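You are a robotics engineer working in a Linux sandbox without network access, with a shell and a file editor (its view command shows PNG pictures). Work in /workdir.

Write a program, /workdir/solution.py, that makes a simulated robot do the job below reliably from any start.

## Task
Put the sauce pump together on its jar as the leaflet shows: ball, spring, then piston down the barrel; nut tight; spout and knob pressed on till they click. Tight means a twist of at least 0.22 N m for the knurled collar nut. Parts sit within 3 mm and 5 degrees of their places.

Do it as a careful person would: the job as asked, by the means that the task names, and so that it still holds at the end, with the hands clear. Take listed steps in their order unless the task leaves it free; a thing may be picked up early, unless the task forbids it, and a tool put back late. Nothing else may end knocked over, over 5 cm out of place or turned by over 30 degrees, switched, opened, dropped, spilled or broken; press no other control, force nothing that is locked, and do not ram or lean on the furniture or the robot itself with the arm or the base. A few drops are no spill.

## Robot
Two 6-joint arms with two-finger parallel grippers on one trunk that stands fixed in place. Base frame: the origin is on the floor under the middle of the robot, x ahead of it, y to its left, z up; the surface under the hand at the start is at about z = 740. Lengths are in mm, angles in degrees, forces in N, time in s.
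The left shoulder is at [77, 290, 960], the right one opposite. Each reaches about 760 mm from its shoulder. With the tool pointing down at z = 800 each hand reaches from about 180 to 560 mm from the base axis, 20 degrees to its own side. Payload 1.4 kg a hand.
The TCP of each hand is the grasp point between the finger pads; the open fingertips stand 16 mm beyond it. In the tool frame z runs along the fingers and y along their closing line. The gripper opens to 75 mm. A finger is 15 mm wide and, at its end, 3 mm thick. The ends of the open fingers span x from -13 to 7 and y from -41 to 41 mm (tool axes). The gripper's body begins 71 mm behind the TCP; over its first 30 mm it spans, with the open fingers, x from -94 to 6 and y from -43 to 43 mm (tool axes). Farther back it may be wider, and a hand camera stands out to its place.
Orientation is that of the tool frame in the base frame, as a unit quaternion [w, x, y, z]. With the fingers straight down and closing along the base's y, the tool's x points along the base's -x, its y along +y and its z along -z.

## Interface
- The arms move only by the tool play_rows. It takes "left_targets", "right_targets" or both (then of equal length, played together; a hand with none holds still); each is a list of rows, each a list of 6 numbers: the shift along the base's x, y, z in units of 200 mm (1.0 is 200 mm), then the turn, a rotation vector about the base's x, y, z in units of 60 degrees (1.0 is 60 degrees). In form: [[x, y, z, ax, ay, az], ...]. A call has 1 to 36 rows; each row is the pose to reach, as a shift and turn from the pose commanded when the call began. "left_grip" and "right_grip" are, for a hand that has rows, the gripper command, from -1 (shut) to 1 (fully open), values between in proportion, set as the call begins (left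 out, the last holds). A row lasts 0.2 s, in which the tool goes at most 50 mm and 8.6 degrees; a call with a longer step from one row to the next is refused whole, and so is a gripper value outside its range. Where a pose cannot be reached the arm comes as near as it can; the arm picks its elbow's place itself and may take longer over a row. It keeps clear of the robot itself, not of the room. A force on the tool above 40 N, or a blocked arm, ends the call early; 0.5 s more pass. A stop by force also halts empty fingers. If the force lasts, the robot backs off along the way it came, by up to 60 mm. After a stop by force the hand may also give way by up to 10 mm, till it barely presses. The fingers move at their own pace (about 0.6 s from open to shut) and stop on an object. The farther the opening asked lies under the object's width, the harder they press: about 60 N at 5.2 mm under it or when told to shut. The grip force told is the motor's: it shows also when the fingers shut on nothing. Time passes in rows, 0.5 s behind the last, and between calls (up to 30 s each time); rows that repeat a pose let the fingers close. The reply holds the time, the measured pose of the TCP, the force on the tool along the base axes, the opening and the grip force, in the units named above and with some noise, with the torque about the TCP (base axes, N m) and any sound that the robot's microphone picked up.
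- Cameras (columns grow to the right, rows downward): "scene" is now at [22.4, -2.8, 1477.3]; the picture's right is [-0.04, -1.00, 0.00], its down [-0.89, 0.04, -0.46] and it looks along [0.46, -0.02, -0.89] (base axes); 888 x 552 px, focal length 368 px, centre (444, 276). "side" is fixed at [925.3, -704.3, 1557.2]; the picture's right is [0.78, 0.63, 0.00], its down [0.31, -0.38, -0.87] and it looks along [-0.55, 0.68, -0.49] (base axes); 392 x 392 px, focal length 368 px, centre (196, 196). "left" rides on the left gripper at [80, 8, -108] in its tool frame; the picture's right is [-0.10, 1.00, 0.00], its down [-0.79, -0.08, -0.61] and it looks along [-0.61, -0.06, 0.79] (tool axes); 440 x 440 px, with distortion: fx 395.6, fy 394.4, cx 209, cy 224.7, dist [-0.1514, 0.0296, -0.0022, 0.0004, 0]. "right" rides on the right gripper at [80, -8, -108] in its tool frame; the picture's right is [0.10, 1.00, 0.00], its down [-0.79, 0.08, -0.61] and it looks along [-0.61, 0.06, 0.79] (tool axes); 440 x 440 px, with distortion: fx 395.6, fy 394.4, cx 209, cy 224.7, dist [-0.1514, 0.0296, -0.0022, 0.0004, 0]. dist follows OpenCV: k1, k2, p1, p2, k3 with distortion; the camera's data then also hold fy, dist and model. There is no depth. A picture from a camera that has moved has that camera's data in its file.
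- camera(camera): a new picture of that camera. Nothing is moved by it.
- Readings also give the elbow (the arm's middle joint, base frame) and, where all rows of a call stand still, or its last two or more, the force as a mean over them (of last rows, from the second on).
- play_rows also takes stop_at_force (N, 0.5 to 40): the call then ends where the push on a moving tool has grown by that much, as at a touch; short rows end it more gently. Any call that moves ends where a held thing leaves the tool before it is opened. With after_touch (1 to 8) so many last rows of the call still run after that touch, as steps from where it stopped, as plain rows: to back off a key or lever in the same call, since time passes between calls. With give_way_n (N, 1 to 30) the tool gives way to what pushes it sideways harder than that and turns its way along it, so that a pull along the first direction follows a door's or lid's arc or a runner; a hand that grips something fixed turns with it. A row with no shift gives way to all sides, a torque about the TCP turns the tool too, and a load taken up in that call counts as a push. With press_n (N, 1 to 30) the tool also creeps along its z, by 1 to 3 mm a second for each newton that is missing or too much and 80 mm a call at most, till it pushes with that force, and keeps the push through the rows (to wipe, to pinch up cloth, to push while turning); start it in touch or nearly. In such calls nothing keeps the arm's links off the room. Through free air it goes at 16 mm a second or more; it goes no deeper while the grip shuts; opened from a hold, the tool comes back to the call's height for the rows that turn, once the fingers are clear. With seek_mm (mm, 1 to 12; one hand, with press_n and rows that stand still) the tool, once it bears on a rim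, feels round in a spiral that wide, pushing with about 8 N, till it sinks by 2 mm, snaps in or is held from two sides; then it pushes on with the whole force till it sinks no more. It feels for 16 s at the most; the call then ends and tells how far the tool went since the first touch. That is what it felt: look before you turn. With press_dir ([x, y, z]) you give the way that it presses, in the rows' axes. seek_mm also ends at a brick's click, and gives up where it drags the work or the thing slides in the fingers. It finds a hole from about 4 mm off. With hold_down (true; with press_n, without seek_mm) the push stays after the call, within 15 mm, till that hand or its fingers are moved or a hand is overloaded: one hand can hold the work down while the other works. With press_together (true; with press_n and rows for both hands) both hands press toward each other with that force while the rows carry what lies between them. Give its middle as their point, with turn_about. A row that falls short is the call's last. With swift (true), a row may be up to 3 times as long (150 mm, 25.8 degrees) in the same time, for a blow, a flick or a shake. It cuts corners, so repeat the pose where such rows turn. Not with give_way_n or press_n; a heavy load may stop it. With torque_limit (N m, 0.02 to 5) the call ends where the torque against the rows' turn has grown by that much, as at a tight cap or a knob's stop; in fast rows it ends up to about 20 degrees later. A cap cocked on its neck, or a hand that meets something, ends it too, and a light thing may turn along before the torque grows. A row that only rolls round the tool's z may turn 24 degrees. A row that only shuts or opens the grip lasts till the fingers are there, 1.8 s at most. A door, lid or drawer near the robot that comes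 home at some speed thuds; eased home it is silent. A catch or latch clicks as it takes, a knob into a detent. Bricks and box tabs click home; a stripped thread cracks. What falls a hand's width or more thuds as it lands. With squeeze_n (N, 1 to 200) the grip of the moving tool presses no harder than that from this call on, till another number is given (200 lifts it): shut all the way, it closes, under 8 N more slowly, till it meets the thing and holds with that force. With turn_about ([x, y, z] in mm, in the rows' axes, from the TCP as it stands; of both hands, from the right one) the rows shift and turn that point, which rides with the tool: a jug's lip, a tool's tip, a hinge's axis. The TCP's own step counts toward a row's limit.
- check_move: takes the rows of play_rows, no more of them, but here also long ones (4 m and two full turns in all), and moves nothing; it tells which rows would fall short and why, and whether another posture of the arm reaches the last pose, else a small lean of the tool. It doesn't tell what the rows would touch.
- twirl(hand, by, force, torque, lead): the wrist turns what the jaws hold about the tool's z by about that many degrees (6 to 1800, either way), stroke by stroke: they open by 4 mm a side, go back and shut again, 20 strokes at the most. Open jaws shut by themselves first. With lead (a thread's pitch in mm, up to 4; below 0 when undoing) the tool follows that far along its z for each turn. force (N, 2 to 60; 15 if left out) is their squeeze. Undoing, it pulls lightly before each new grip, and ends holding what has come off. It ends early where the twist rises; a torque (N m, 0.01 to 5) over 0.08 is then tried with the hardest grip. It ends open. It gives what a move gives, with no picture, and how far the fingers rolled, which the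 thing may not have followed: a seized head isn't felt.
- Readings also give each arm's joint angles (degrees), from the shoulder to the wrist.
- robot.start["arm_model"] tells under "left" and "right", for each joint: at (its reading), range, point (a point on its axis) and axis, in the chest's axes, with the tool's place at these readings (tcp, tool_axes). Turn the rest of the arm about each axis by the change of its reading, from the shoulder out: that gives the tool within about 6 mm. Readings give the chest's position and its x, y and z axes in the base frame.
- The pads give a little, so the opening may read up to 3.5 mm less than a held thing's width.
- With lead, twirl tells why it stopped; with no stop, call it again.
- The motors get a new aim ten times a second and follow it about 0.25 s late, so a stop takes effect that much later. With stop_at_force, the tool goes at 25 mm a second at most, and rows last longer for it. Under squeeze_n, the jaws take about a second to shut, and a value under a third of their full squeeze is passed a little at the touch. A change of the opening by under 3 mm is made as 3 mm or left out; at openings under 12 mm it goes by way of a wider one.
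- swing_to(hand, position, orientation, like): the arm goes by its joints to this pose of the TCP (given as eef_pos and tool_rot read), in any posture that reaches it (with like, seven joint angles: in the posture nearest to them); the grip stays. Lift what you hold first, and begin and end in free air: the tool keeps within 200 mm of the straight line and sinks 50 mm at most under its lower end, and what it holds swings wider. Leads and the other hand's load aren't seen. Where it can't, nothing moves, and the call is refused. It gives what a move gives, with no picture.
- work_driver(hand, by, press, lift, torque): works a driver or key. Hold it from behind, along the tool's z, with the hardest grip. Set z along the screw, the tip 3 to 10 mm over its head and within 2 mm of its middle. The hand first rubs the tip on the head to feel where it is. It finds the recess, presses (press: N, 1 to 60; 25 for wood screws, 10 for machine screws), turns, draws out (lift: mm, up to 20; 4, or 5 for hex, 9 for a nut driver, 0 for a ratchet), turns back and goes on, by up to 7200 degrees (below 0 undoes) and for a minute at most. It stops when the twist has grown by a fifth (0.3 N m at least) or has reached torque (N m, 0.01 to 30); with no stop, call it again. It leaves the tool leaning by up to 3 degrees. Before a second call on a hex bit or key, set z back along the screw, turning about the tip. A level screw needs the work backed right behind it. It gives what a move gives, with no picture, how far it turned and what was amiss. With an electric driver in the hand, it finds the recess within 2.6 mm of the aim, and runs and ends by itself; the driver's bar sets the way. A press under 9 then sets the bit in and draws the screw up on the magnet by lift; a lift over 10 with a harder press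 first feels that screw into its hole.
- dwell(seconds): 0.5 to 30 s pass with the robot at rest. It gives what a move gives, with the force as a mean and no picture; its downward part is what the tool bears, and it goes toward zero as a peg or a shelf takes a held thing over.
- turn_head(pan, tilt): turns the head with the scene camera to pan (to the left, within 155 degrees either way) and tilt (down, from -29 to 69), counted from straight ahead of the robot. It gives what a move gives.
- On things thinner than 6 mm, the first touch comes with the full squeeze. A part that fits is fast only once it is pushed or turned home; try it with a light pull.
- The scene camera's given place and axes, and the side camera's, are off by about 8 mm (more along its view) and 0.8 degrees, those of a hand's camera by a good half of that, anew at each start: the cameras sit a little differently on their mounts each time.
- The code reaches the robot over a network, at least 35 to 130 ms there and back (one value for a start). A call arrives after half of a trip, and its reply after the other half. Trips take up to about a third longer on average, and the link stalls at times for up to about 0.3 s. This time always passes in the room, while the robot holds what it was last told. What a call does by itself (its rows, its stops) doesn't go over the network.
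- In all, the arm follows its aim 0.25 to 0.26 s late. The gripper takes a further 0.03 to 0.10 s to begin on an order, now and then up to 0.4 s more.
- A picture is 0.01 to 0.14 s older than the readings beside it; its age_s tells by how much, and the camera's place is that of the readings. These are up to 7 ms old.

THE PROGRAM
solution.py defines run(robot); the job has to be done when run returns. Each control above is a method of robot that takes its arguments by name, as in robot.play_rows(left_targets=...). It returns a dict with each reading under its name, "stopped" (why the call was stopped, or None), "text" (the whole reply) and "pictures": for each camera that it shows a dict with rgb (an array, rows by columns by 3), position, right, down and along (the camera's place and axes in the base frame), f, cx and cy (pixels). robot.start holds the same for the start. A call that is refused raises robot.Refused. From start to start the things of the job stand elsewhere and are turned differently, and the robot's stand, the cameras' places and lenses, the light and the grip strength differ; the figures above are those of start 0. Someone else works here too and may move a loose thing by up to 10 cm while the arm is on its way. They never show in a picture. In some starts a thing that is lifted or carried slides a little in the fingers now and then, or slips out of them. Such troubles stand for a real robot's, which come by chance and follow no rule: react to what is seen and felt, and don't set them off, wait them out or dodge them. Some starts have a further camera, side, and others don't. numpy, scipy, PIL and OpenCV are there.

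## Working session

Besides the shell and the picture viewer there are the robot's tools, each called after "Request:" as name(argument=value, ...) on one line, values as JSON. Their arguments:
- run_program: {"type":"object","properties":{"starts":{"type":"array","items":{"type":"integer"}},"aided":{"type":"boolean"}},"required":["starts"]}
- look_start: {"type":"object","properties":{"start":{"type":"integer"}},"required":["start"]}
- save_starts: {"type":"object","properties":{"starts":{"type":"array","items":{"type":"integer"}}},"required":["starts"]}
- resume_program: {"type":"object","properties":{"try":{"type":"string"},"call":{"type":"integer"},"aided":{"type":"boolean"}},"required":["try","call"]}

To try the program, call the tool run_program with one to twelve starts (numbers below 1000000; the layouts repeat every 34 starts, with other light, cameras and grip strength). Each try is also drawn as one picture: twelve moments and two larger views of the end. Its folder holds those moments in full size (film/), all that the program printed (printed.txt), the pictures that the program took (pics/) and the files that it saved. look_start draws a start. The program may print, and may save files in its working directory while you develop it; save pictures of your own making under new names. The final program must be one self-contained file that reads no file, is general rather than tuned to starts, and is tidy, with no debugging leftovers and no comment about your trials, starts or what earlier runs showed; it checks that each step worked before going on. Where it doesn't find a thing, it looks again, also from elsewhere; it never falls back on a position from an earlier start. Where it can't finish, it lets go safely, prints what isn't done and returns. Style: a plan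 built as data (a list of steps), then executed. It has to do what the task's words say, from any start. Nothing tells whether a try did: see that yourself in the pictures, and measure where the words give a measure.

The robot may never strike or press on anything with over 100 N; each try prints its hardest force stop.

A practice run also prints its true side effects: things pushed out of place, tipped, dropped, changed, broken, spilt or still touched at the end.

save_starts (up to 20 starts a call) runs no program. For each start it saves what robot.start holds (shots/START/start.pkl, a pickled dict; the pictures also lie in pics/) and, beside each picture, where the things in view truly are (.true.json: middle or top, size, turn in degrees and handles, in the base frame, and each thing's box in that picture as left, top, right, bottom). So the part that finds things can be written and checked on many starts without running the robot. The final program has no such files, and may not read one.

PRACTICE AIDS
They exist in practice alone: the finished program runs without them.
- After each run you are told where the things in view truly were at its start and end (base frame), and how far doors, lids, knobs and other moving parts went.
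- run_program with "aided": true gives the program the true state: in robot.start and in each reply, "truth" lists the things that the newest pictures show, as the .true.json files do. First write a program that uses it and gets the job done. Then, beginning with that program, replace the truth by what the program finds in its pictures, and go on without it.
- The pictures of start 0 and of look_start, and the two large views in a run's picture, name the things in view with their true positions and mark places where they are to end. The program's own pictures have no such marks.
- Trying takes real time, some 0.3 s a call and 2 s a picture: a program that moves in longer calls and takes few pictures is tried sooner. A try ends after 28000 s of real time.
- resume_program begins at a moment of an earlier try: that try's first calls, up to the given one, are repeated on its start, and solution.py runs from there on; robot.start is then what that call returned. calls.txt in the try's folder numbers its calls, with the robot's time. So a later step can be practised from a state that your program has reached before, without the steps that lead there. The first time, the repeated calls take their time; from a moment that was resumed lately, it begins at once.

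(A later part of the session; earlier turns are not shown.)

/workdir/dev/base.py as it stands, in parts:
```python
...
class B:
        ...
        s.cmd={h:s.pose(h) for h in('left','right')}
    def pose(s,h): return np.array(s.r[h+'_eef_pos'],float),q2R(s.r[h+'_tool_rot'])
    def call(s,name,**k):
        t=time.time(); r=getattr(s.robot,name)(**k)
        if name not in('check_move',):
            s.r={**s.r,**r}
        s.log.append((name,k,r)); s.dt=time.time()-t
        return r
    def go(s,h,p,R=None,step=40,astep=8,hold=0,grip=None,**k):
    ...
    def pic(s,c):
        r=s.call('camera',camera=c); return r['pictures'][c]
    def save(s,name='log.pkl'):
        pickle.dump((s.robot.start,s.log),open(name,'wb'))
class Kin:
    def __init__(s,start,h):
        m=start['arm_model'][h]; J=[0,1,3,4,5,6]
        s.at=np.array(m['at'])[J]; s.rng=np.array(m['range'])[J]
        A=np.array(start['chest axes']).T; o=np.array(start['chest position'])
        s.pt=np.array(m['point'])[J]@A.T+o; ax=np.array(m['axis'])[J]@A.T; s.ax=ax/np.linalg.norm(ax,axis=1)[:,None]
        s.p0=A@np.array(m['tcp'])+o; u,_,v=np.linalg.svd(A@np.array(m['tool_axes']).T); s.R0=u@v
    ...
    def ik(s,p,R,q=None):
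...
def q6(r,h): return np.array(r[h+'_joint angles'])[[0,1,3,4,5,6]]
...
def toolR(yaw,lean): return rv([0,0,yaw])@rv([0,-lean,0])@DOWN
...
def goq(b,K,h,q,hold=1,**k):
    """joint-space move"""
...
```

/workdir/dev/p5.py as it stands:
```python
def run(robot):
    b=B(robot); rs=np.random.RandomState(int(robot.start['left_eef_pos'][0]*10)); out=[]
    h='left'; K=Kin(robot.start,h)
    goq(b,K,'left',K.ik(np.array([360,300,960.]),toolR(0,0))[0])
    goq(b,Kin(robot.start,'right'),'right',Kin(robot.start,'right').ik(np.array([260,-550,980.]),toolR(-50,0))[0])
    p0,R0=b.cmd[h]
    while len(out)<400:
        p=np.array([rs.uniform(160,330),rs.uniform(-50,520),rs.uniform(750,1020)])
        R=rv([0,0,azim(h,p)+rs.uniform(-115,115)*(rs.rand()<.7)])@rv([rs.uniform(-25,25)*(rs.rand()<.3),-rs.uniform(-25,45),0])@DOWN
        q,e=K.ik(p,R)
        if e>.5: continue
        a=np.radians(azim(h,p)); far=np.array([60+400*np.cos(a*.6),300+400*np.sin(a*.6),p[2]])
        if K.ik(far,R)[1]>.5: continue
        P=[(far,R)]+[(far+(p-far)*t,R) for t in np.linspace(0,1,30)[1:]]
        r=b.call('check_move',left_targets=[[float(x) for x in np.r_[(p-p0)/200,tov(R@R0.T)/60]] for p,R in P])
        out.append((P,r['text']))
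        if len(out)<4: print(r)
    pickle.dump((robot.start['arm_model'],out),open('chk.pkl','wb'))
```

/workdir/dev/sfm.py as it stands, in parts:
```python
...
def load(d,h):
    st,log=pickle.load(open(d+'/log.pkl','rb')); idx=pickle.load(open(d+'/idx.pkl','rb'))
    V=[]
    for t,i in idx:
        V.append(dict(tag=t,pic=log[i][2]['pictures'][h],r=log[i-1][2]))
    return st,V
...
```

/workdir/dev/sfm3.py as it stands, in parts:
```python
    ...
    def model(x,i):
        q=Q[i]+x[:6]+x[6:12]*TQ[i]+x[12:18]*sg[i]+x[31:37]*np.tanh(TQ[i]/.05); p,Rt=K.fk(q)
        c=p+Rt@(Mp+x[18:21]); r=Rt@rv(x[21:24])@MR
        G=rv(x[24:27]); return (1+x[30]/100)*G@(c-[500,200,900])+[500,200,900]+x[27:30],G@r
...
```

```bash
cd /workdir; mkdir -p src; cat > src/a_math.py <<'E'
"""Assembles the sauce pump on its jar with two arms.

Every part has a geometric model. Fitting the models to the pictures feeds one
Kalman filter that holds the parts' poses together with the errors of the arms'
joints and of the cameras' mounts. Grasps and paths are planned against that
estimate, and PLAN, at the end of the file, lists the steps.
Lengths are in mm, angles in degrees, forces in N.
"""
import itertools
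from dataclasses import dataclass, field

import cv2
import numpy as np
from scipy.spatial.transform import Rotation

TABLE_Z = 740.0
BOARD_Z = 750.0
UP = np.array([0.0, 0.0, 1.0])
RAD = np.pi / 180


class Failed(Exception):
    """A step did not work this time; it may be tried again."""


# ---------------------------------------------------------------- geometry

def norm(v, keepdims=False):
    return np.sqrt(np.sum(np.square(v), axis=-1, keepdims=keepdims))


def unit(v):
    v = np.asarray(v, float)
    return v / np.maximum(norm(v, keepdims=True), 1e-9)


def wrap(angle):
    return (angle + 180) % 360 - 180


def heading(v):
    return np.degrees(np.arctan2(v[..., 1], v[..., 0]))


def angle_between(a, b):
    return np.degrees(np.arccos(np.clip(np.sum(unit(a) * unit(b), axis=-1), -1, 1)))


def rot(vector):
    """Rotation matrices from rotation vectors."""
    return Rotation.from_rotvec(np.array(vector, float), degrees=True).as_matrix()


def rotvec(R):
    return Rotation.from_matrix(np.array(R)).as_rotvec(degrees=True)


def about(axis, angle):
    """Rotation matrices about the x, y or z axis (0, 1, 2)."""
    c, s = np.cos(np.radians(angle)), np.sin(np.radians(angle))
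    i, j = (axis + 1) % 3, (axis + 2) % 3
    R = np.zeros(np.shape(angle) + (3, 3))
    R[..., axis, axis] = 1
    R[..., i, i], R[..., j, j], R[..., i, j], R[..., j, i] = c, c, -s, s
    return R


def turn_onto(a, b):
    """The smallest rotation that takes direction a to direction b."""
    axis = np.cross(a, b)
    if norm(axis) < 1e-9:
        axis = np.cross(a, [0.6, 0.8, 0.0] if abs(a[2]) > 0.5 else UP)
    return rot(unit(axis) * angle_between(a, b))


def pose(R=None, p=(0.0, 0.0, 0.0)):
    """4 x 4 poses from rotations and positions (either may be a stack)."""
    R, p = np.eye(3) if R is None else np.asarray(R), np.asarray(p, float)
    T = np.zeros(np.broadcast_shapes(R.shape[:-2], p.shape[:-1]) + (4, 4))
    T[..., :3, :3], T[..., :3, 3], T[..., 3, 3] = R, p, 1
    return T


def inverse(T):
    R = np.swapaxes(T[..., :3, :3], -1, -2)
    return pose(R, -(R @ T[..., :3, 3:])[..., 0])


def carry(T, points):
    """Points (n x 3) taken through a pose or a stack of poses."""
    return np.asarray(points, float) @ np.swapaxes(T[..., :3, :3], -1, -2) + T[..., None, :3, 3]


def place_of(T, point):
    return T[..., :3, :3] @ np.asarray(point, float) + T[..., :3, 3]


def shifted(T, offset):
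    return pose(T[..., :3, :3], T[..., :3, 3] + offset)


def nudged(T, delta):
    """T shifted by delta[:3] and turned about its own origin by delta[3:]."""
    return pose(rot(delta[3:]) @ T[:3, :3], T[:3, 3] + delta[:3])


def difference(T, base):
    """The delta for which nudged(base, delta) is T."""
    turn = T[..., :3, :3] @ np.swapaxes(base[..., :3, :3], -1, -2)
    return np.concatenate([T[..., :3, 3] - base[..., :3, 3], rotvec(turn)], axis=-1)


def skew(v):
    return np.cross(np.eye(3), np.asarray(v, float)[..., None, :])


def tilt_of(T):
    return angle_between(T[..., :3, 2], UP)


# ---------------------------------------------------------------- the arm

BASES = {"left": np.array([60.0, 300.0, 960.0]), "right": np.array([60.0, -300.0, 960.0])}
SHOULDER = np.array([20.0, 0.0, 0.0])
UPPER_ARM = np.array([0.0, 0.0, 264.0])
FOREARM = np.array([245.0, 0.0, 60.0])
WRIST = np.array([0.0, 0.0, -74.0])
HAND = np.array([44.0, 0.0, 166.3])
DOWN = np.diag([-1.0, 1.0, -1.0])
# Joint angles here count from: upper arm upright, forearm level, tool down.
JOINT_LOW = np.array([-145.0, -88.0, -88.0, -178.0, -88.0, -118.0])
JOINT_HIGH = np.array([145.0, 118.0, 85.0, -2.0, 88.0, 118.0])


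def chain(hand, q):
    """Points on the six joints, their axes, and the tool's pose."""
    q = np.asarray(q, float)
    yaw = about(2, q[..., 0])
    pitch = [yaw @ about(1, q[..., 1:n].sum(-1)) for n in (2, 3, 4)]
    shoulder = BASES[hand] + yaw @ SHOULDER
    elbow = shoulder + pitch[0] @ UPPER_ARM
    knuckle = elbow + pitch[1] @ FOREARM
    wrist = knuckle + pitch[2] @ WRIST
    R = pitch[2] @ about(0, q[..., 4]) @ about(2, q[..., 5]) @ DOWN
    points = np.stack([BASES[hand] + 0 * wrist, shoulder, elbow, knuckle, wrist, wrist], -2)
    axes = np.stack([yaw[..., 2]] + [yaw[..., 1]] * 3 + [pitch[2][..., 0], -R[..., 2]], -2)
    return points, axes, pose(R, wrist + R @ HAND)


def forward(hand, q):
    return chain(hand, q)[2]


def solve(hand, T):
    """Joint angles for tool poses, and how many degrees they keep from the joints' ends."""
    R = T[..., :3, :3]
    wrist = T[..., :3, 3] - R @ HAND - BASES[hand]
    q0 = heading(wrist)
    local = about(2, -q0) @ R @ DOWN
    pitch = np.degrees(np.arctan2(local[..., 0, 2], local[..., 2, 2]))
    q4 = -np.degrees(np.arcsin(np.clip(local[..., 1, 2], -1, 1)))
    q5 = np.degrees(np.arctan2(local[..., 1, 0], local[..., 1, 1]))
    reach = (about(2, -q0) @ wrist[..., None])[..., 0] - SHOULDER - about(1, pitch) @ WRIST
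    a, b, d = norm(UPPER_ARM), norm(FOREARM), norm(reach)
    cosine = (d * d - a * a - b * b) / (2 * a * b)
    bend = np.arccos(np.clip(cosine, -1, 1))
    q1 = np.degrees(np.arctan2(reach[..., 0], reach[..., 2])
                    - np.arctan2(b * np.sin(bend), a + b * np.cos(bend)))
    q2 = np.degrees(bend - np.arctan2(FOREARM[0], FOREARM[2]))
    q = np.stack([q0, q1, q2, wrap(pitch - q1 - q2 + 90) - 90, q4, q5], -1)
    room = np.minimum(q - JOINT_LOW, JOINT_HIGH - q).min(-1)
    room = np.minimum(room, (np.degrees(bend) - 8) / 2)
    return q, np.where(np.abs(cosine) < 1, room, -99.0)


def gravity_torques(hand, q):
    """Roughly what the arm's own weight asks of each joint (N m)."""
    points, axes, T = chain(hand, q)
    masses = [(1.2, (points[..., 1, :] + points[..., 2, :]) / 2, 2),
              (1.0, (points[..., 2, :] + points[..., 3, :]) / 2, 3),
              (0.45, (points[..., 3, :] + points[..., 4, :]) / 2, 4),
              (0.4, points[..., 4, :], 5),
              (0.8, place_of(T, [-35, 0, -110]), 6)]
    torques = np.zeros(np.shape(q))
    for mass, centre, joints in masses:
        moments = np.cross(centre[..., None, :] - points, -9.81e-3 * mass * UP)
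        torques[..., :joints] += np.sum(moments * axes, -1)[..., :joints]
    return torques


def reading_pose(reply, hand):
    w, x, y, z = reply[hand + "_tool_rot"]
    return pose(Rotation.from_quat([x, y, z, w]).as_matrix(), reply[hand + "_eef_pos"])


def camera_pose(picture):
    u, _, v = np.linalg.svd(np.array([picture["right"], picture["down"], picture["along"]]).T)
    return pose(u @ v, picture["position"])


E
python3 - <<'E'
import pickle
exec(open('/workdir/src/a_math.py').read())
np.set_printoptions(precision=3,suppress=True,linewidth=170)
for h in BASES:
    M=[];E=[]
    for i in range(34):
        st=pickle.load(open(f'/workdir/shots/{i}/start.pkl','rb'))
        m=st['arm_model'][h]; A=np.array(st['chest axes']).T
        T=reading_pose(st,h); C=camera_pose(st['pictures'][h]); X=inverse(T)@C
        M.append(np.r_[X[:3,3],rotvec(X[:3,:3])])
        s=-1 if h=='left' else 1
        at=np.array(m['at'])[[0,1,3,4,5,6]]; q=(at-[0,0,90,90,90,0])*[s,1,1,1,-s,-s]
        E.append(np.r_[solve(h,T)[0]-q,difference(forward(h,q),T)])
    print(h,np.mean(M,0),np.std(M,0)); print(np.mean(E,0),np.std(E,0))
for d in ('006_start18','006_start19','008_start2','008_start15'):
  st,log=pickle.load(open(f'/workdir/runs/{d}/log.pkl','rb'))
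  for h in BASES:
    cmd=reading_pose(st,h); prev=solve(h,cmd)[0]; D=[]
    for i,(n,k,r) in enumerate(log):
        if n!='play_rows' or h+'_targets' not in k: continue
        rows=np.array(k[h+'_targets']); Q=np.array([solve(h,nudged(cmd,x*([200]*3+[60]*3)))[0] for x in rows])
        if 'out of reach' in r['text']: break
        cmd=nudged(cmd,rows[-1]*([200]*3+[60]*3)); q=solve(h,reading_pose(r,h))[0]
        if log[i+1][0]=='camera': D.append(np.r_[q-Q[-1],Q[-1]-prev,gravity_torques(h,q)])
        prev=q
    D=np.array(D)
    if len(D)<15: continue
    print(d,h,len(D))
    for j in range(6):
        u=D[np.abs(D[:,6+j])>2]; A=np.c_[np.ones(len(u)),np.sign(u[:,6+j]),u[:,12+j]-u[:,12+j].mean()]; c=np.linalg.lstsq(A,u[:,j],rcond=1e-3)[0]
        print('  j',j,len(u),c,'res',(u[:,j]-A@c).std().round(3))
E
```

```text
left [  79.883    7.804 -108.584  -28.46   -31.361   91.772] [0.394 0.326 0.233 0.066 0.083 0.081]
[ 0.011 -0.011  0.021 -0.011 -0.009 -0.006  0.037 -0.023  0.032  0.01   0.001 -0.005] [0.032 0.049 0.059 0.042 0.043 0.039 0.124 0.119 0.093 0.043 0.037 0.042]
right [  79.848   -7.823 -108.085  -30.575  -27.726   81.122] [0.388 0.345 0.257 0.063 0.064 0.067]
[ 0.013  0.009 -0.014  0.004 -0.003  0.016 -0.029 -0.052 -0.01   0.006  0.005 -0.028] [0.032 0.052 0.064 0.06  0.048 0.047 0.09  0.11  0.094 0.05  0.046 0.045]
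006_start18 left 73
  j 0 60 [ 0.078 -0.137  0.   ] res 0.212
  j 1 60 [-0.047 -0.449  0.029] res 0.393
  j 2 61 [ 0.118 -0.289 -1.128] res 0.614
  j 3 59 [-0.086 -0.176  0.989] res 0.393
  j 4 61 [-0.039 -0.297 -0.373] res 0.175
  j 5 61 [-0.106 -0.242 -0.358] res 0.245
006_start19 left 73
  j 0 60 [-0.009 -0.179  0.   ] res 0.195
  j 1 60 [-0.037 -0.35   0.026] res 0.283
  j 2 60 [ 0.098 -0.29   0.338] res 0.455
  j 3 58 [-0.008 -0.287  0.293] res 0.342
  j 4 61 [ 0.026 -0.242 -0.098] res 0.142
  j 5 61 [ 0.072 -0.269 -0.103] res 0.185
008_start15 left 16
  j 0 0 [0. 0. 0.] res nan
  j 1 6 [-0.256 -0.256 -0.067] res 0.242
  j 2 10 [ 0.55  -0.827 -0.22 ] res 0.184
  j 3 10 [ 0.105 -0.105  0.749] res 0.285
  j 4 0 [0. 0. 0.] res nan
  j 5 1 [-0.175 -0.175  0.   ] res 0.0<stdin>:30: RuntimeWarning: Mean of empty slice.
numpy/_core/_methods.py:144: RuntimeWarning: invalid value encountered in scalar divide
  ret = ret.dtype.type(ret / rcount)
numpy/_core/_methods.py:222: RuntimeWarning: Degrees of freedom <= 0 for slice
  ret = _var(a, axis=axis, dtype=dtype, out=out, ddof=ddof,
numpy/_core/_methods.py:180: RuntimeWarning: invalid value encountered in divide
  arrmean = um.true_divide(arrmean, div, out=arrmean,
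numpy/_core/_methods.py:214: RuntimeWarning: invalid value encountered in scalar divide
  ret = ret.dtype.type(ret / rcount)
```

```bash
cd /workdir; cat > dev/p6.py <<'E'
def run(robot):
    b=B(robot); h='left'; K=Kin(robot.start,h)
    p=np.array([430,100,970.]); R=toolR(-28,22)
    goq(b,K,h,K.ik(p,R)[0],0)
    def sh(tag):
        P,Q=b.pose(h); c,Rc=b.cmd[h]; print(f'{tag:12s}',b.r['time_s'],'p',P-p,'err',P-c,'dq',K.ik(P,Q,q6(b.r,h))[0]-K.ik(c,Rc,q6(b.r,h))[0],'F',b.r[h+'_ft_force'],b.r[h+'_moment'])
    sh('arrive')
    for i in range(3):
        b.call('dwell',seconds=.5); sh('dwell'); pc=b.pic(h); P,Q=b.pose(h); print('    mount',Q.T@(pc['position']-P),pc['position'])
    for ax in (0,1,2):
        for s in (1,1,1,1,1,-1,-1,-1,-1,-1,-1,-1,-1,3):
            d=np.zeros(3); d[ax]=s; b.go(h,b.cmd[h][0]+d); sh(f'ax{ax} {s}')
    for k in range(4):
        b.go(h,p+[0,0,-30]); sh('down'); b.go(h,p,hold=k); sh(f'up hold{k}');  b.call('dwell',seconds=.5); sh('dwell')
    b.save()
E
cat dev/base.py dev/p6.py > solution.py
```

```text
(no output)
```

Request:
run_program(starts=[18])

```text
start 18: the program ran to its end; ended at 54 s after 61 calls; force stops 0; side effects: none; picture: runs/010_start18/film.png
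truly, at the start (base frame, mm): sauce pump jar middle [403.0, -87.0, 810.0], turned -120.0 degrees; pump lid middle [478.0, 227.0, 766.0], turned -87.0 degrees; pump barrel middle [587.0, 295.0, 805.0], turned -118.0 degrees; steel valve ball middle [405.0, 71.0, 772.0], turned -87.0 degrees; pump spring middle [681.0, 78.0, 751.0], turned -86.0 degrees; pump piston middle [712.0, -271.0, 749.0], turned 76.0 degrees; yellow guide bush middle [473.0, -263.0, 762.0], turned 151.0 degrees; knurled collar nut middle [370.0, -370.0, 765.0], turned -66.0 degrees; pump spout middle [559.0, -406.0, 779.0], turned -67.0 degrees; brown pump knob middle [535.0, -328.0, 760.0], turned 49.0 degrees
truly, at the end (base frame, mm): sauce pump jar middle [403.0, -87.0, 810.0], turned -120.0 degrees; pump lid middle [478.0, 227.0, 766.0], turned -87.0 degrees; pump barrel middle [587.0, 295.0, 805.0], turned -118.0 degrees; steel valve ball middle [405.0, 71.0, 772.0], turned -87.0 degrees; pump spring middle [681.0, 78.0, 751.0], turned -86.0 degrees; pump piston middle [712.0, -271.0, 749.0], turned 76.0 degrees; yellow guide bush middle [473.0, -263.0, 762.0], turned 151.0 degrees; knurled collar nut middle [370.0, -370.0, 765.0], turned -66.0 degrees; pump spout middle [559.0, -406.0, 779.0], turned -67.0 degrees; brown pump knob middle [535.0, -328.0, 760.0], turned 49.0 degrees; green pump board middle [493.0, -85.0, 759.0], turned -87.0 degrees
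.9 -0.1  2.3] err [-0.88 -0.1   1.31] dq [ 0.03 -0.16 -0.08  0.24 -0.07  0.11] F [-0.3, 0.9, 0.0] [-0.04, 0.02, 0.01]
ax2 -1       38.5 p [-1.1 -0.6  0.7] err [-1.08 -0.6   0.71] dq [ 0.11 -0.16  0.07  0.09 -0.07  0.05] F [1.4, -1.2, 0.9] [0.01, 0.05, -0.01]
ax2 -1       39.4 p [-0.7 -0.4 -0.5] err [-0.68 -0.4   0.51] dq [ 0.06 -0.11  0.03  0.06 -0.09  0.  ] F [1.1, -0.1, -0.3] [0.0, 0.02, 0.01]
ax2 -1       40.2 p [-1.2 -0.6 -1.8] err [-1.18 -0.6   0.21] dq [ 0.1  -0.06  0.01  0.17 -0.09  0.08] F [-0.6, 1.9, 0.0] [0.02, 0.06, 0.02]
ax2 -1       41.0 p [-0.5 -0.1 -3. ] err [-0.48 -0.1   0.01] dq [ 0.   -0.08  0.11 -0.02 -0.08  0.09] F [0.9, -0.3, 1.1] [0.03, 0.01, 0.01]
ax2 3        41.9 p [-0.6 -0.3 -1.6] err [-0.58 -0.3  -1.59] dq [ 0.04 -0.1   0.5  -0.41 -0.09 -0.02] F [-1.5, 1.3, -0.6] [-0.02, 0.04, -0.01]
down         42.7 p [ -0.2   0.  -27.3] err [-0.2  0.   2.7] dq [-0.04 -0.44  0.07 -0.   -0.13  0.03] F [0.6, -0.8, 1.4] [0.04, 0.02, 0.01]
up hold0     43.5 p [-2.3 -0.1 -3.2] err [-2.3 -0.1 -3.2] dq [ 0.13 -0.01  0.65 -0.17 -0.06  0.1 ] F [-2.4, 1.0, -3.9] [-0.04, -0.01, -0.01]
dwell        44.7 p [-2.1  0.4 -3.2] err [-2.1  0.4 -3.2] dq [ 0.05 -0.02  0.67 -0.17 -0.09  0.02] F [-0.6, 0.9, -0.6] [-0.07, -0.02, 0.0]
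down         45.5 p [ -1.8  -1.6 -27.3] err [-1.8 -1.6  2.7] dq [ 0.3  -0.35 -0.1   0.33  0.03  0.22] F [0.9, -0.4, 1.0] [0.06, 0.05, -0.03]
up hold1     46.6 p [-2.2  0.  -1.6] err [-2.2  0.  -1.6] dq [ 0.12 -0.1   0.43  0.04 -0.03  0.08] F [-0.8, 0.5, -2.5] [-0.01, 0.0, -0.02]
dwell        47.7 p [-2.1 -0.1 -1.5] err [-2.1 -0.1 -1.5] dq [ 0.13 -0.07  0.36  0.07 -0.03  0.09] F [-0.6, 0.1, -1.5] [-0.01, -0.02, 0.01]
down         48.5 p [ -1.4  -0.6 -24.7] err [-1.4 -0.6  5.3] dq [ 0.16 -0.53 -0.42  0.73  0.01  0.08] F [1.2, -0.5, 1.8] [0.0, 0.08, 0.03]
up hold2     49.8 p [-2.6  0.8  0. ] err [-2.6  0.8  0. ] dq [ 0.04 -0.27  0.31  0.32 -0.04  0.12] F [-1.1, 0.8, -1.0] [-0.05, 0.02, 0.0]
dwell        50.9 p [-2.5  0.8  0. ] err [-2.5  0.8  0. ] dq [ 0.04 -0.25  0.28  0.33 -0.04  0.12] F [-0.1, -0.1, -1.4] [-0.02, 0.02, -0.04]
down         51.7 p [ -0.5   0.1 -25.1] err [-0.5  0.1  4.9] dq [ 0.   -0.43 -0.47  0.67 -0.03  0.05] F [1.0, -1.6, 2.7] [0.04, 0.08, 0.0]
up hold3     53.2 p [-1.9  0.5 -2.2] err [-1.9  0.5 -2.2] dq [ 0.   -0.22  0.76 -0.31 -0.16 -0.01] F [-0.9, 0.2, -0.5] [-0.01, -0.03, 0.02]
dwell        54.3 p [-1.8  0.5 -2.1] err [-1.8  0.5 -2.1] dq [-0.   -0.2   0.71 -0.28 -0.16 -0.02] F [-0.8, 0.7, -0.8] [-0.02, -0.02, -0.05]
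```

```bash
cd /workdir; cut -c1-170 runs/010_start18/printed.txt
```

```text
arrive       2.6 p [-0.9  3.9  2. ] err [-0.88  3.9   2.01] dq [-0.42 -0.23 -0.22  0.83 -0.1  -0.33] F [-5.8, 2.7, -2.5] [0.02, -0.03, -0.06]
dwell        3.8 p [-1.4  3.3  2.1] err [-1.38  3.3   2.11] dq [-0.34 -0.38  0.    0.64 -0.19 -0.46] F [-2.0, 0.3, -0.6] [0.01, 0.0, -0.04]
    mount [  79.51    7.64 -108.69] [ 331.6  163.9 1043.6]
dwell        5.0 p [-1.3  3.3  2.2] err [-1.28  3.3   2.21] dq [-0.34 -0.36 -0.05  0.67 -0.2  -0.46] F [-1.6, 1.7, 0.5] [0.02, 0.01, 0.03]
    mount [  79.51    7.55 -108.58] [ 331.7  163.8 1043.6]
dwell        6.3 p [-1.3  3.2  2.2] err [-1.28  3.2   2.21] dq [-0.33 -0.35 -0.06  0.67 -0.19 -0.45] F [-2.8, 1.5, -1.0] [-0.02, -0.01, 0.0]
    mount [  79.55    7.64 -108.6 ] [ 331.7  163.8 1043.6]
ax0 1        7.2 p [-0.3  2.8  1.7] err [-1.28  2.8   1.71] dq [-0.28 -0.31 -0.01  0.58 -0.17 -0.4 ] F [-2.4, -0.1, -0.9] [-0.01, -0.02, -0.01]
ax0 1        8.3 p [0.5 2.1 1.2] err [-1.48  2.1   1.21] dq [-0.18 -0.28  0.06  0.48 -0.13 -0.31] F [-2.1, 0.6, -0.9] [-0.04, 0.04, -0.05]
ax0 1        9.2 p [1.9 1.9 1.6] err [-1.08  1.9   1.61] dq [-0.18 -0.17 -0.17  0.6  -0.12 -0.2 ] F [-2.1, 1.3, -0.2] [-0.01, 0.02, -0.02]
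ax0 1        10.0 p [3.1 1.7 1.1] err [-0.88  1.7   1.11] dq [-0.17 -0.11 -0.14  0.51 -0.11 -0.19] F [-2.5, 1.2, -1.0] [0.01, 0.01, 0.01]
ax0 1        10.8 p [3.1 1.6 1. ] err [-1.88  1.6   1.01] dq [-0.09 -0.31  0.16  0.41 -0.08 -0.12] F [-2.0, 0.6, -0.3] [-0.02, 0.04, -0.03]
ax0 -1       11.7 p [3.2 1.1 0.6] err [-0.78  1.1   0.61] dq [-0.1  -0.03 -0.15  0.43 -0.09 -0.13] F [-2.6, 1.2, 0.0] [-0.01, 0.02, -0.01]
ax0 -1       12.5 p [2.9 0.4 0.7] err [-0.08  0.4   0.71] dq [-0.06  0.19 -0.48  0.54 -0.07 -0.09] F [1.5, -0.6, 0.9] [-0.01, 0.02, -0.04]
ax0 -1       13.3 p [2.9 0.  0.6] err [ 0.92 -0.    0.61] dq [-0.11  0.31 -0.6   0.4  -0.17 -0.12] F [1.7, -0.6, 0.7] [-0.02, 0.02, -0.02]
ax0 -1       14.2 p [2.9 0.  0.5] err [ 1.92 -0.    0.51] dq [-0.19  0.62 -1.03  0.63 -0.23 -0.19] F [1.1, 0.5, 1.4] [0.02, 0.01, -0.01]
ax0 -1       15.0 p [ 0.9 -0.5 -1.4] err [ 0.92 -0.5  -1.39] dq [-0.02  0.49 -0.42  0.18 -0.06 -0.05] F [6.6, -3.0, 3.1] [-0.02, 0.08, 0.02]
ax0 -1       15.9 p [-0.9 -0.4 -1.7] err [ 0.12 -0.4  -1.69] dq [ 0.03  0.32 -0.1   0.04 -0.04 -0.01] F [1.8, -0.8, 0.7] [0.02, 0.02, -0.01]
ax0 -1       16.7 p [-1.7  0.5 -1.5] err [ 0.32  0.5  -1.49] dq [-0.11  0.36 -0.23  0.23 -0.12 -0.13] F [2.2, -1.3, -0.5] [-0.03, 0.02, -0.02]
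ax0 -1       17.5 p [-1.7  0.4 -1.6] err [ 1.32  0.4  -1.59] dq [-0.17  0.58 -0.51  0.29 -0.14 -0.19] F [2.7, -2.0, 1.2] [-0.05, 0.01, -0.03]
ax0 3        18.4 p [-1.4  0.7 -1.7] err [-1.38  0.7  -1.69] dq [-0.02 -0.01  0.33  0.05 -0.09 -0.05] F [-0.6, -0.3, -1.9] [0.0, 0.03, -0.03]
ax1 1        19.2 p [-1.2  1.3 -1.4] err [-1.18  0.3  -1.39] dq [ 0.02 -0.03  0.31 -0.03 -0.02  0.1 ] F [3.2, -2.1, 0.0] [-0.01, 0.01, 0.02]
ax1 1        20.1 p [-1.1  1.4 -1.6] err [-1.08 -0.6  -1.59] dq [ 0.12  0.19  0.03  0.14 -0.01  0.19] F [-0.2, 0.2, 0.2] [0.02, 0.04, 0.01]
ax1 1        20.9 p [-1.   1.7 -1.6] err [-0.98 -1.3  -1.59] dq [ 0.2   0.29 -0.11  0.18  0.02  0.26] F [0.1, -0.5, -0.1] [-0.03, 0.02, 0.01]
ax1 1        21.7 p [-0.8  2.5 -1.7] err [-0.78 -1.5  -1.69] dq [ 0.21  0.35 -0.17  0.18  0.02  0.28] F [0.2, -0.6, -0.2] [-0.01, 0.0, 0.04]
ax1 1        22.6 p [-1.   3.5 -1.3] err [-0.98 -1.5  -1.29] dq [ 0.29  0.23 -0.08  0.13  0.19  0.32] F [2.1, -1.1, 0.3] [0.03, 0.04, 0.03]
ax1 -1       23.4 p [-1.2  3.2 -1.3] err [-1.18 -0.8  -1.29] dq [0.21 0.12 0.07 0.09 0.14 0.14] F [-0.2, -0.6, -0.8] [0.0, 0.01, -0.02]
ax1 -1       24.2 p [-1.2  2.3 -1.4] err [-1.18 -0.7  -1.39] dq [ 0.16  0.09  0.15  0.03 -0.01  0.  ] F [0.2, -0.6, -0.6] [0.02, 0.01, -0.01]
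ax1 -1       25.1 p [-1.3  1.8 -1.1] err [-1.28 -0.2  -1.09] dq [ 0.1   0.01  0.18  0.07 -0.03 -0.05] F [-0.7, 0.8, -1.0] [0.0, 0.0, -0.03]
ax1 -1       25.9 p [-1.2  1.5 -1.1] err [-1.18  0.5  -1.09] dq [-0.04 -0.07  0.3   0.01 -0.19 -0.16] F [-0.2, 0.8, 0.3] [0.0, 0.01, -0.05]
ax1 -1       26.8 p [-1.2  1.5 -1.1] err [-1.18  1.5  -1.09] dq [-0.17 -0.18  0.45 -0.04 -0.24 -0.28] F [-0.2, 0.1, -0.6] [0.02, -0.01, -0.01]
ax1 -1       27.6 p [-1.5  0.5 -1. ] err [-1.48  1.5  -0.99] dq [-0.15 -0.24  0.52 -0.04 -0.23 -0.26] F [-1.8, 0.9, -0.3] [0.01, 0.01, -0.02]
ax1 -1       28.4 p [-1.  -0.6  0.3] err [-0.98  1.4   0.31] dq [-0.15 -0.37  0.44 -0.08 -0.16 -0.19] F [-1.6, 1.2, -0.5] [-0.04, -0.01, -0.01]
ax1 -1       29.3 p [-0.5 -1.2  0.7] err [-0.48  1.8   0.71] dq [-0.22 -0.42  0.44 -0.15 -0.14 -0.15] F [-3.5, 2.0, -2.2] [-0.04, -0.03, 0.01]
ax1 3        30.1 p [ 0.3 -1.   1.6] err [ 0.32 -1.    1.61] dq [ 0.04 -0.07 -0.22  0.03 -0.14 -0.  ] F [-0.7, -0.4, 0.5] [0.03, 0.02, -0.04]
ax2 1        31.0 p [ 0.1 -0.9  1.6] err [ 0.12 -0.9   0.61] dq [ 0.04 -0.12  0.08 -0.22 -0.14 -0.  ] F [0.8, -0.5, 0.1] [-0.01, -0.04, 0.03]
ax2 1        31.8 p [ 0.1 -0.9  1.5] err [ 0.12 -0.9  -0.49] dq [ 0.04 -0.13  0.34 -0.46 -0.14 -0.  ] F [0.8, 0.6, 1.0] [-0.07, -0.02, -0.03]
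ax2 1        32.6 p [-0.4 -0.5  1.6] err [-0.38 -0.5  -1.39] dq [ 0.06 -0.14  0.54 -0.51 -0.06  0.  ] F [-0.4, 0.2, 0.7] [-0.04, -0.05, 0.01]
ax2 1        33.5 p [-1.6 -0.5  2.3] err [-1.58 -0.5  -1.69] dq [ 0.13 -0.29  0.78 -0.5  -0.06  0.07] F [3.0, -1.7, 0.8] [-0.04, -0.04, -0.02]
ax2 1        34.3 p [-1.5 -0.5  2.1] err [-1.48 -0.5  -2.89] dq [ 0.11 -0.16  0.85 -0.58 -0.09  0.09] F [-0.9, 1.5, 0.0] [-0.04, -0.01, -0.04]
ax2 -1       35.2 p [-1.4 -0.5  2.1] err [-1.38 -0.5  -1.89] dq [ 0.11 -0.12  0.57 -0.33 -0.09  0.08] F [-0.7, 0.5, -0.5] [-0.01, -0.02, 0.01]
ax2 -1       36.0 p [-1.3 -0.2  2.2] err [-1.28 -0.2  -0.79] dq [ 0.07 -0.26  0.53 -0.29 -0.08  0.02] F [0.4, 0.0, 0.8] [0.0, 0.02, 0.01]
ax2 -1       36.8 p [-0.9 -0.1  2.3] err [-0.88 -0.1   0.31] dq [ 0.02 -0.06 -0.01  0.18 -0.1   0.11] F [-0.2, -0.1, 0.1] [0.0, 0.01, 0.05]
ax2 -1       37.7 p [-0.9 -0.1  2.3] err [-0.88 -0.1   1.31] dq [ 0.03 -0.16 -0.08  0.24 -0.07  0.11] F [-0.3, 0.9, 0.0] [-0.04, 0.02, 0.01]
ax2 -1       38.5 p [-1.1 -0.6  0.7] err [-1.08 -0.6   0.71] dq [ 0.11 -0.16  0.07  0.09 -0.07  0.05] F [1.4, -1.2, 0.9] [0.01, 0.05, -0.01]
ax2 -1       39.4 p [-0.7 -0.4 -0.5] err [-0.68 -0.4   0.51] dq [ 0.06 -0.11  0.03  0.06 -0.09  0.  ] F [1.1, -0.1, -0.3] [0.0, 0.02, 0.01]
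ax2 -1       40.2 p [-1.2 -0.6 -1.8] err [-1.18 -0.6   0.21] dq [ 0.1  -0.06  0.01  0.17 -0.09  0.08] F [-0.6, 1.9, 0.0] [0.02, 0.06, 0.02]
ax2 -1       41.0 p [-0.5 -0.1 -3. ] err [-0.48 -0.1   0.01] dq [ 0.   -0.08  0.11 -0.02 -0.08  0.09] F [0.9, -0.3, 1.1] [0.03, 0.01, 0.01]
ax2 3        41.9 p [-0.6 -0.3 -1.6] err [-0.58 -0.3  -1.59] dq [ 0.04 -0.1   0.5  -0.41 -0.09 -0.02] F [-1.5, 1.3, -0.6] [-0.02, 0.04, -0.01]
down         42.7 p [ -0.2   0.  -27.3] err [-0.2  0.   2.7] dq [-0.04 -0.44  0.07 -0.   -0.13  0.03] F [0.6, -0.8, 1.4] [0.04, 0.02, 0.01]
up hold0     43.5 p [-2.3 -0.1 -3.2] err [-2.3 -0.1 -3.2] dq [ 0.13 -0.01  0.65 -0.17 -0.06  0.1 ] F [-2.4, 1.0, -3.9] [-0.04, -0.01, -0.01]
dwell        44.7 p [-2.1  0.4 -3.2] err [-2.1  0.4 -3.2] dq [ 0.05 -0.02  0.67 -0.17 -0.09  0.02] F [-0.6, 0.9, -0.6] [-0.07, -0.02, 0.0]
down         45.5 p [ -1.8  -1.6 -27.3] err [-1.8 -1.6  2.7] dq [ 0.3  -0.35 -0.1   0.33  0.03  0.22] F [0.9, -0.4, 1.0] [0.06, 0.05, -0.03]
up hold1     46.6 p [-2.2  0.  -1.6] err [-2.2  0.  -1.6] dq [ 0.12 -0.1   0.43  0.04 -0.03  0.08] F [-0.8, 0.5, -2.5] [-0.01, 0.0, -0.02]
dwell        47.7 p [-2.1 -0.1 -1.5] err [-2.1 -0.1 -1.5] dq [ 0.13 -0.07  0.36  0.07 -0.03  0.09] F [-0.6, 0.1, -1.5] [-0.01, -0.02, 0.01]
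down         48.5 p [ -1.4  -0.6 -24.7] err [-1.4 -0.6  5.3] dq [ 0.16 -0.53 -0.42  0.73  0.01  0.08] F [1.2, -0.5, 1.8] [0.0, 0.08, 0.03]
up hold2     49.8 p [-2.6  0.8  0. ] err [-2.6  0.8  0. ] dq [ 0.04 -0.27  0.31  0.32 -0.04  0.12] F [-1.1, 0.8, -1.0] [-0.05, 0.02, 0.0]
dwell        50.9 p [-2.5  0.8  0. ] err [-2.5  0.8  0. ] dq [ 0.04 -0.25  0.28  0.33 -0.04  0.12] F [-0.1, -0.1, -1.4] [-0.02, 0.02, -0.04]
down         51.7 p [ -0.5   0.1 -25.1] err [-0.5  0.1  4.9] dq [ 0.   -0.43 -0.47  0.67 -0.03  0.05] F [1.0, -1.6, 2.7] [0.04, 0.08, 0.0]
up hold3     53.2 p [-1.9  0.5 -2.2] err [-1.9  0.5 -2.2] dq [ 0.   -0.22  0.76 -0.31 -0.16 -0.01] F [-0.9, 0.2, -0.5] [-0.01, -0.03, 0.02]
dwell        54.3 p [-1.8  0.5 -2.1] err [-1.8  0.5 -2.1] dq [-0.   -0.2   0.71 -0.28 -0.16 -0.02] F [-0.8, 0.7, -0.8] [-0.02, -0.02, -0.05]
```

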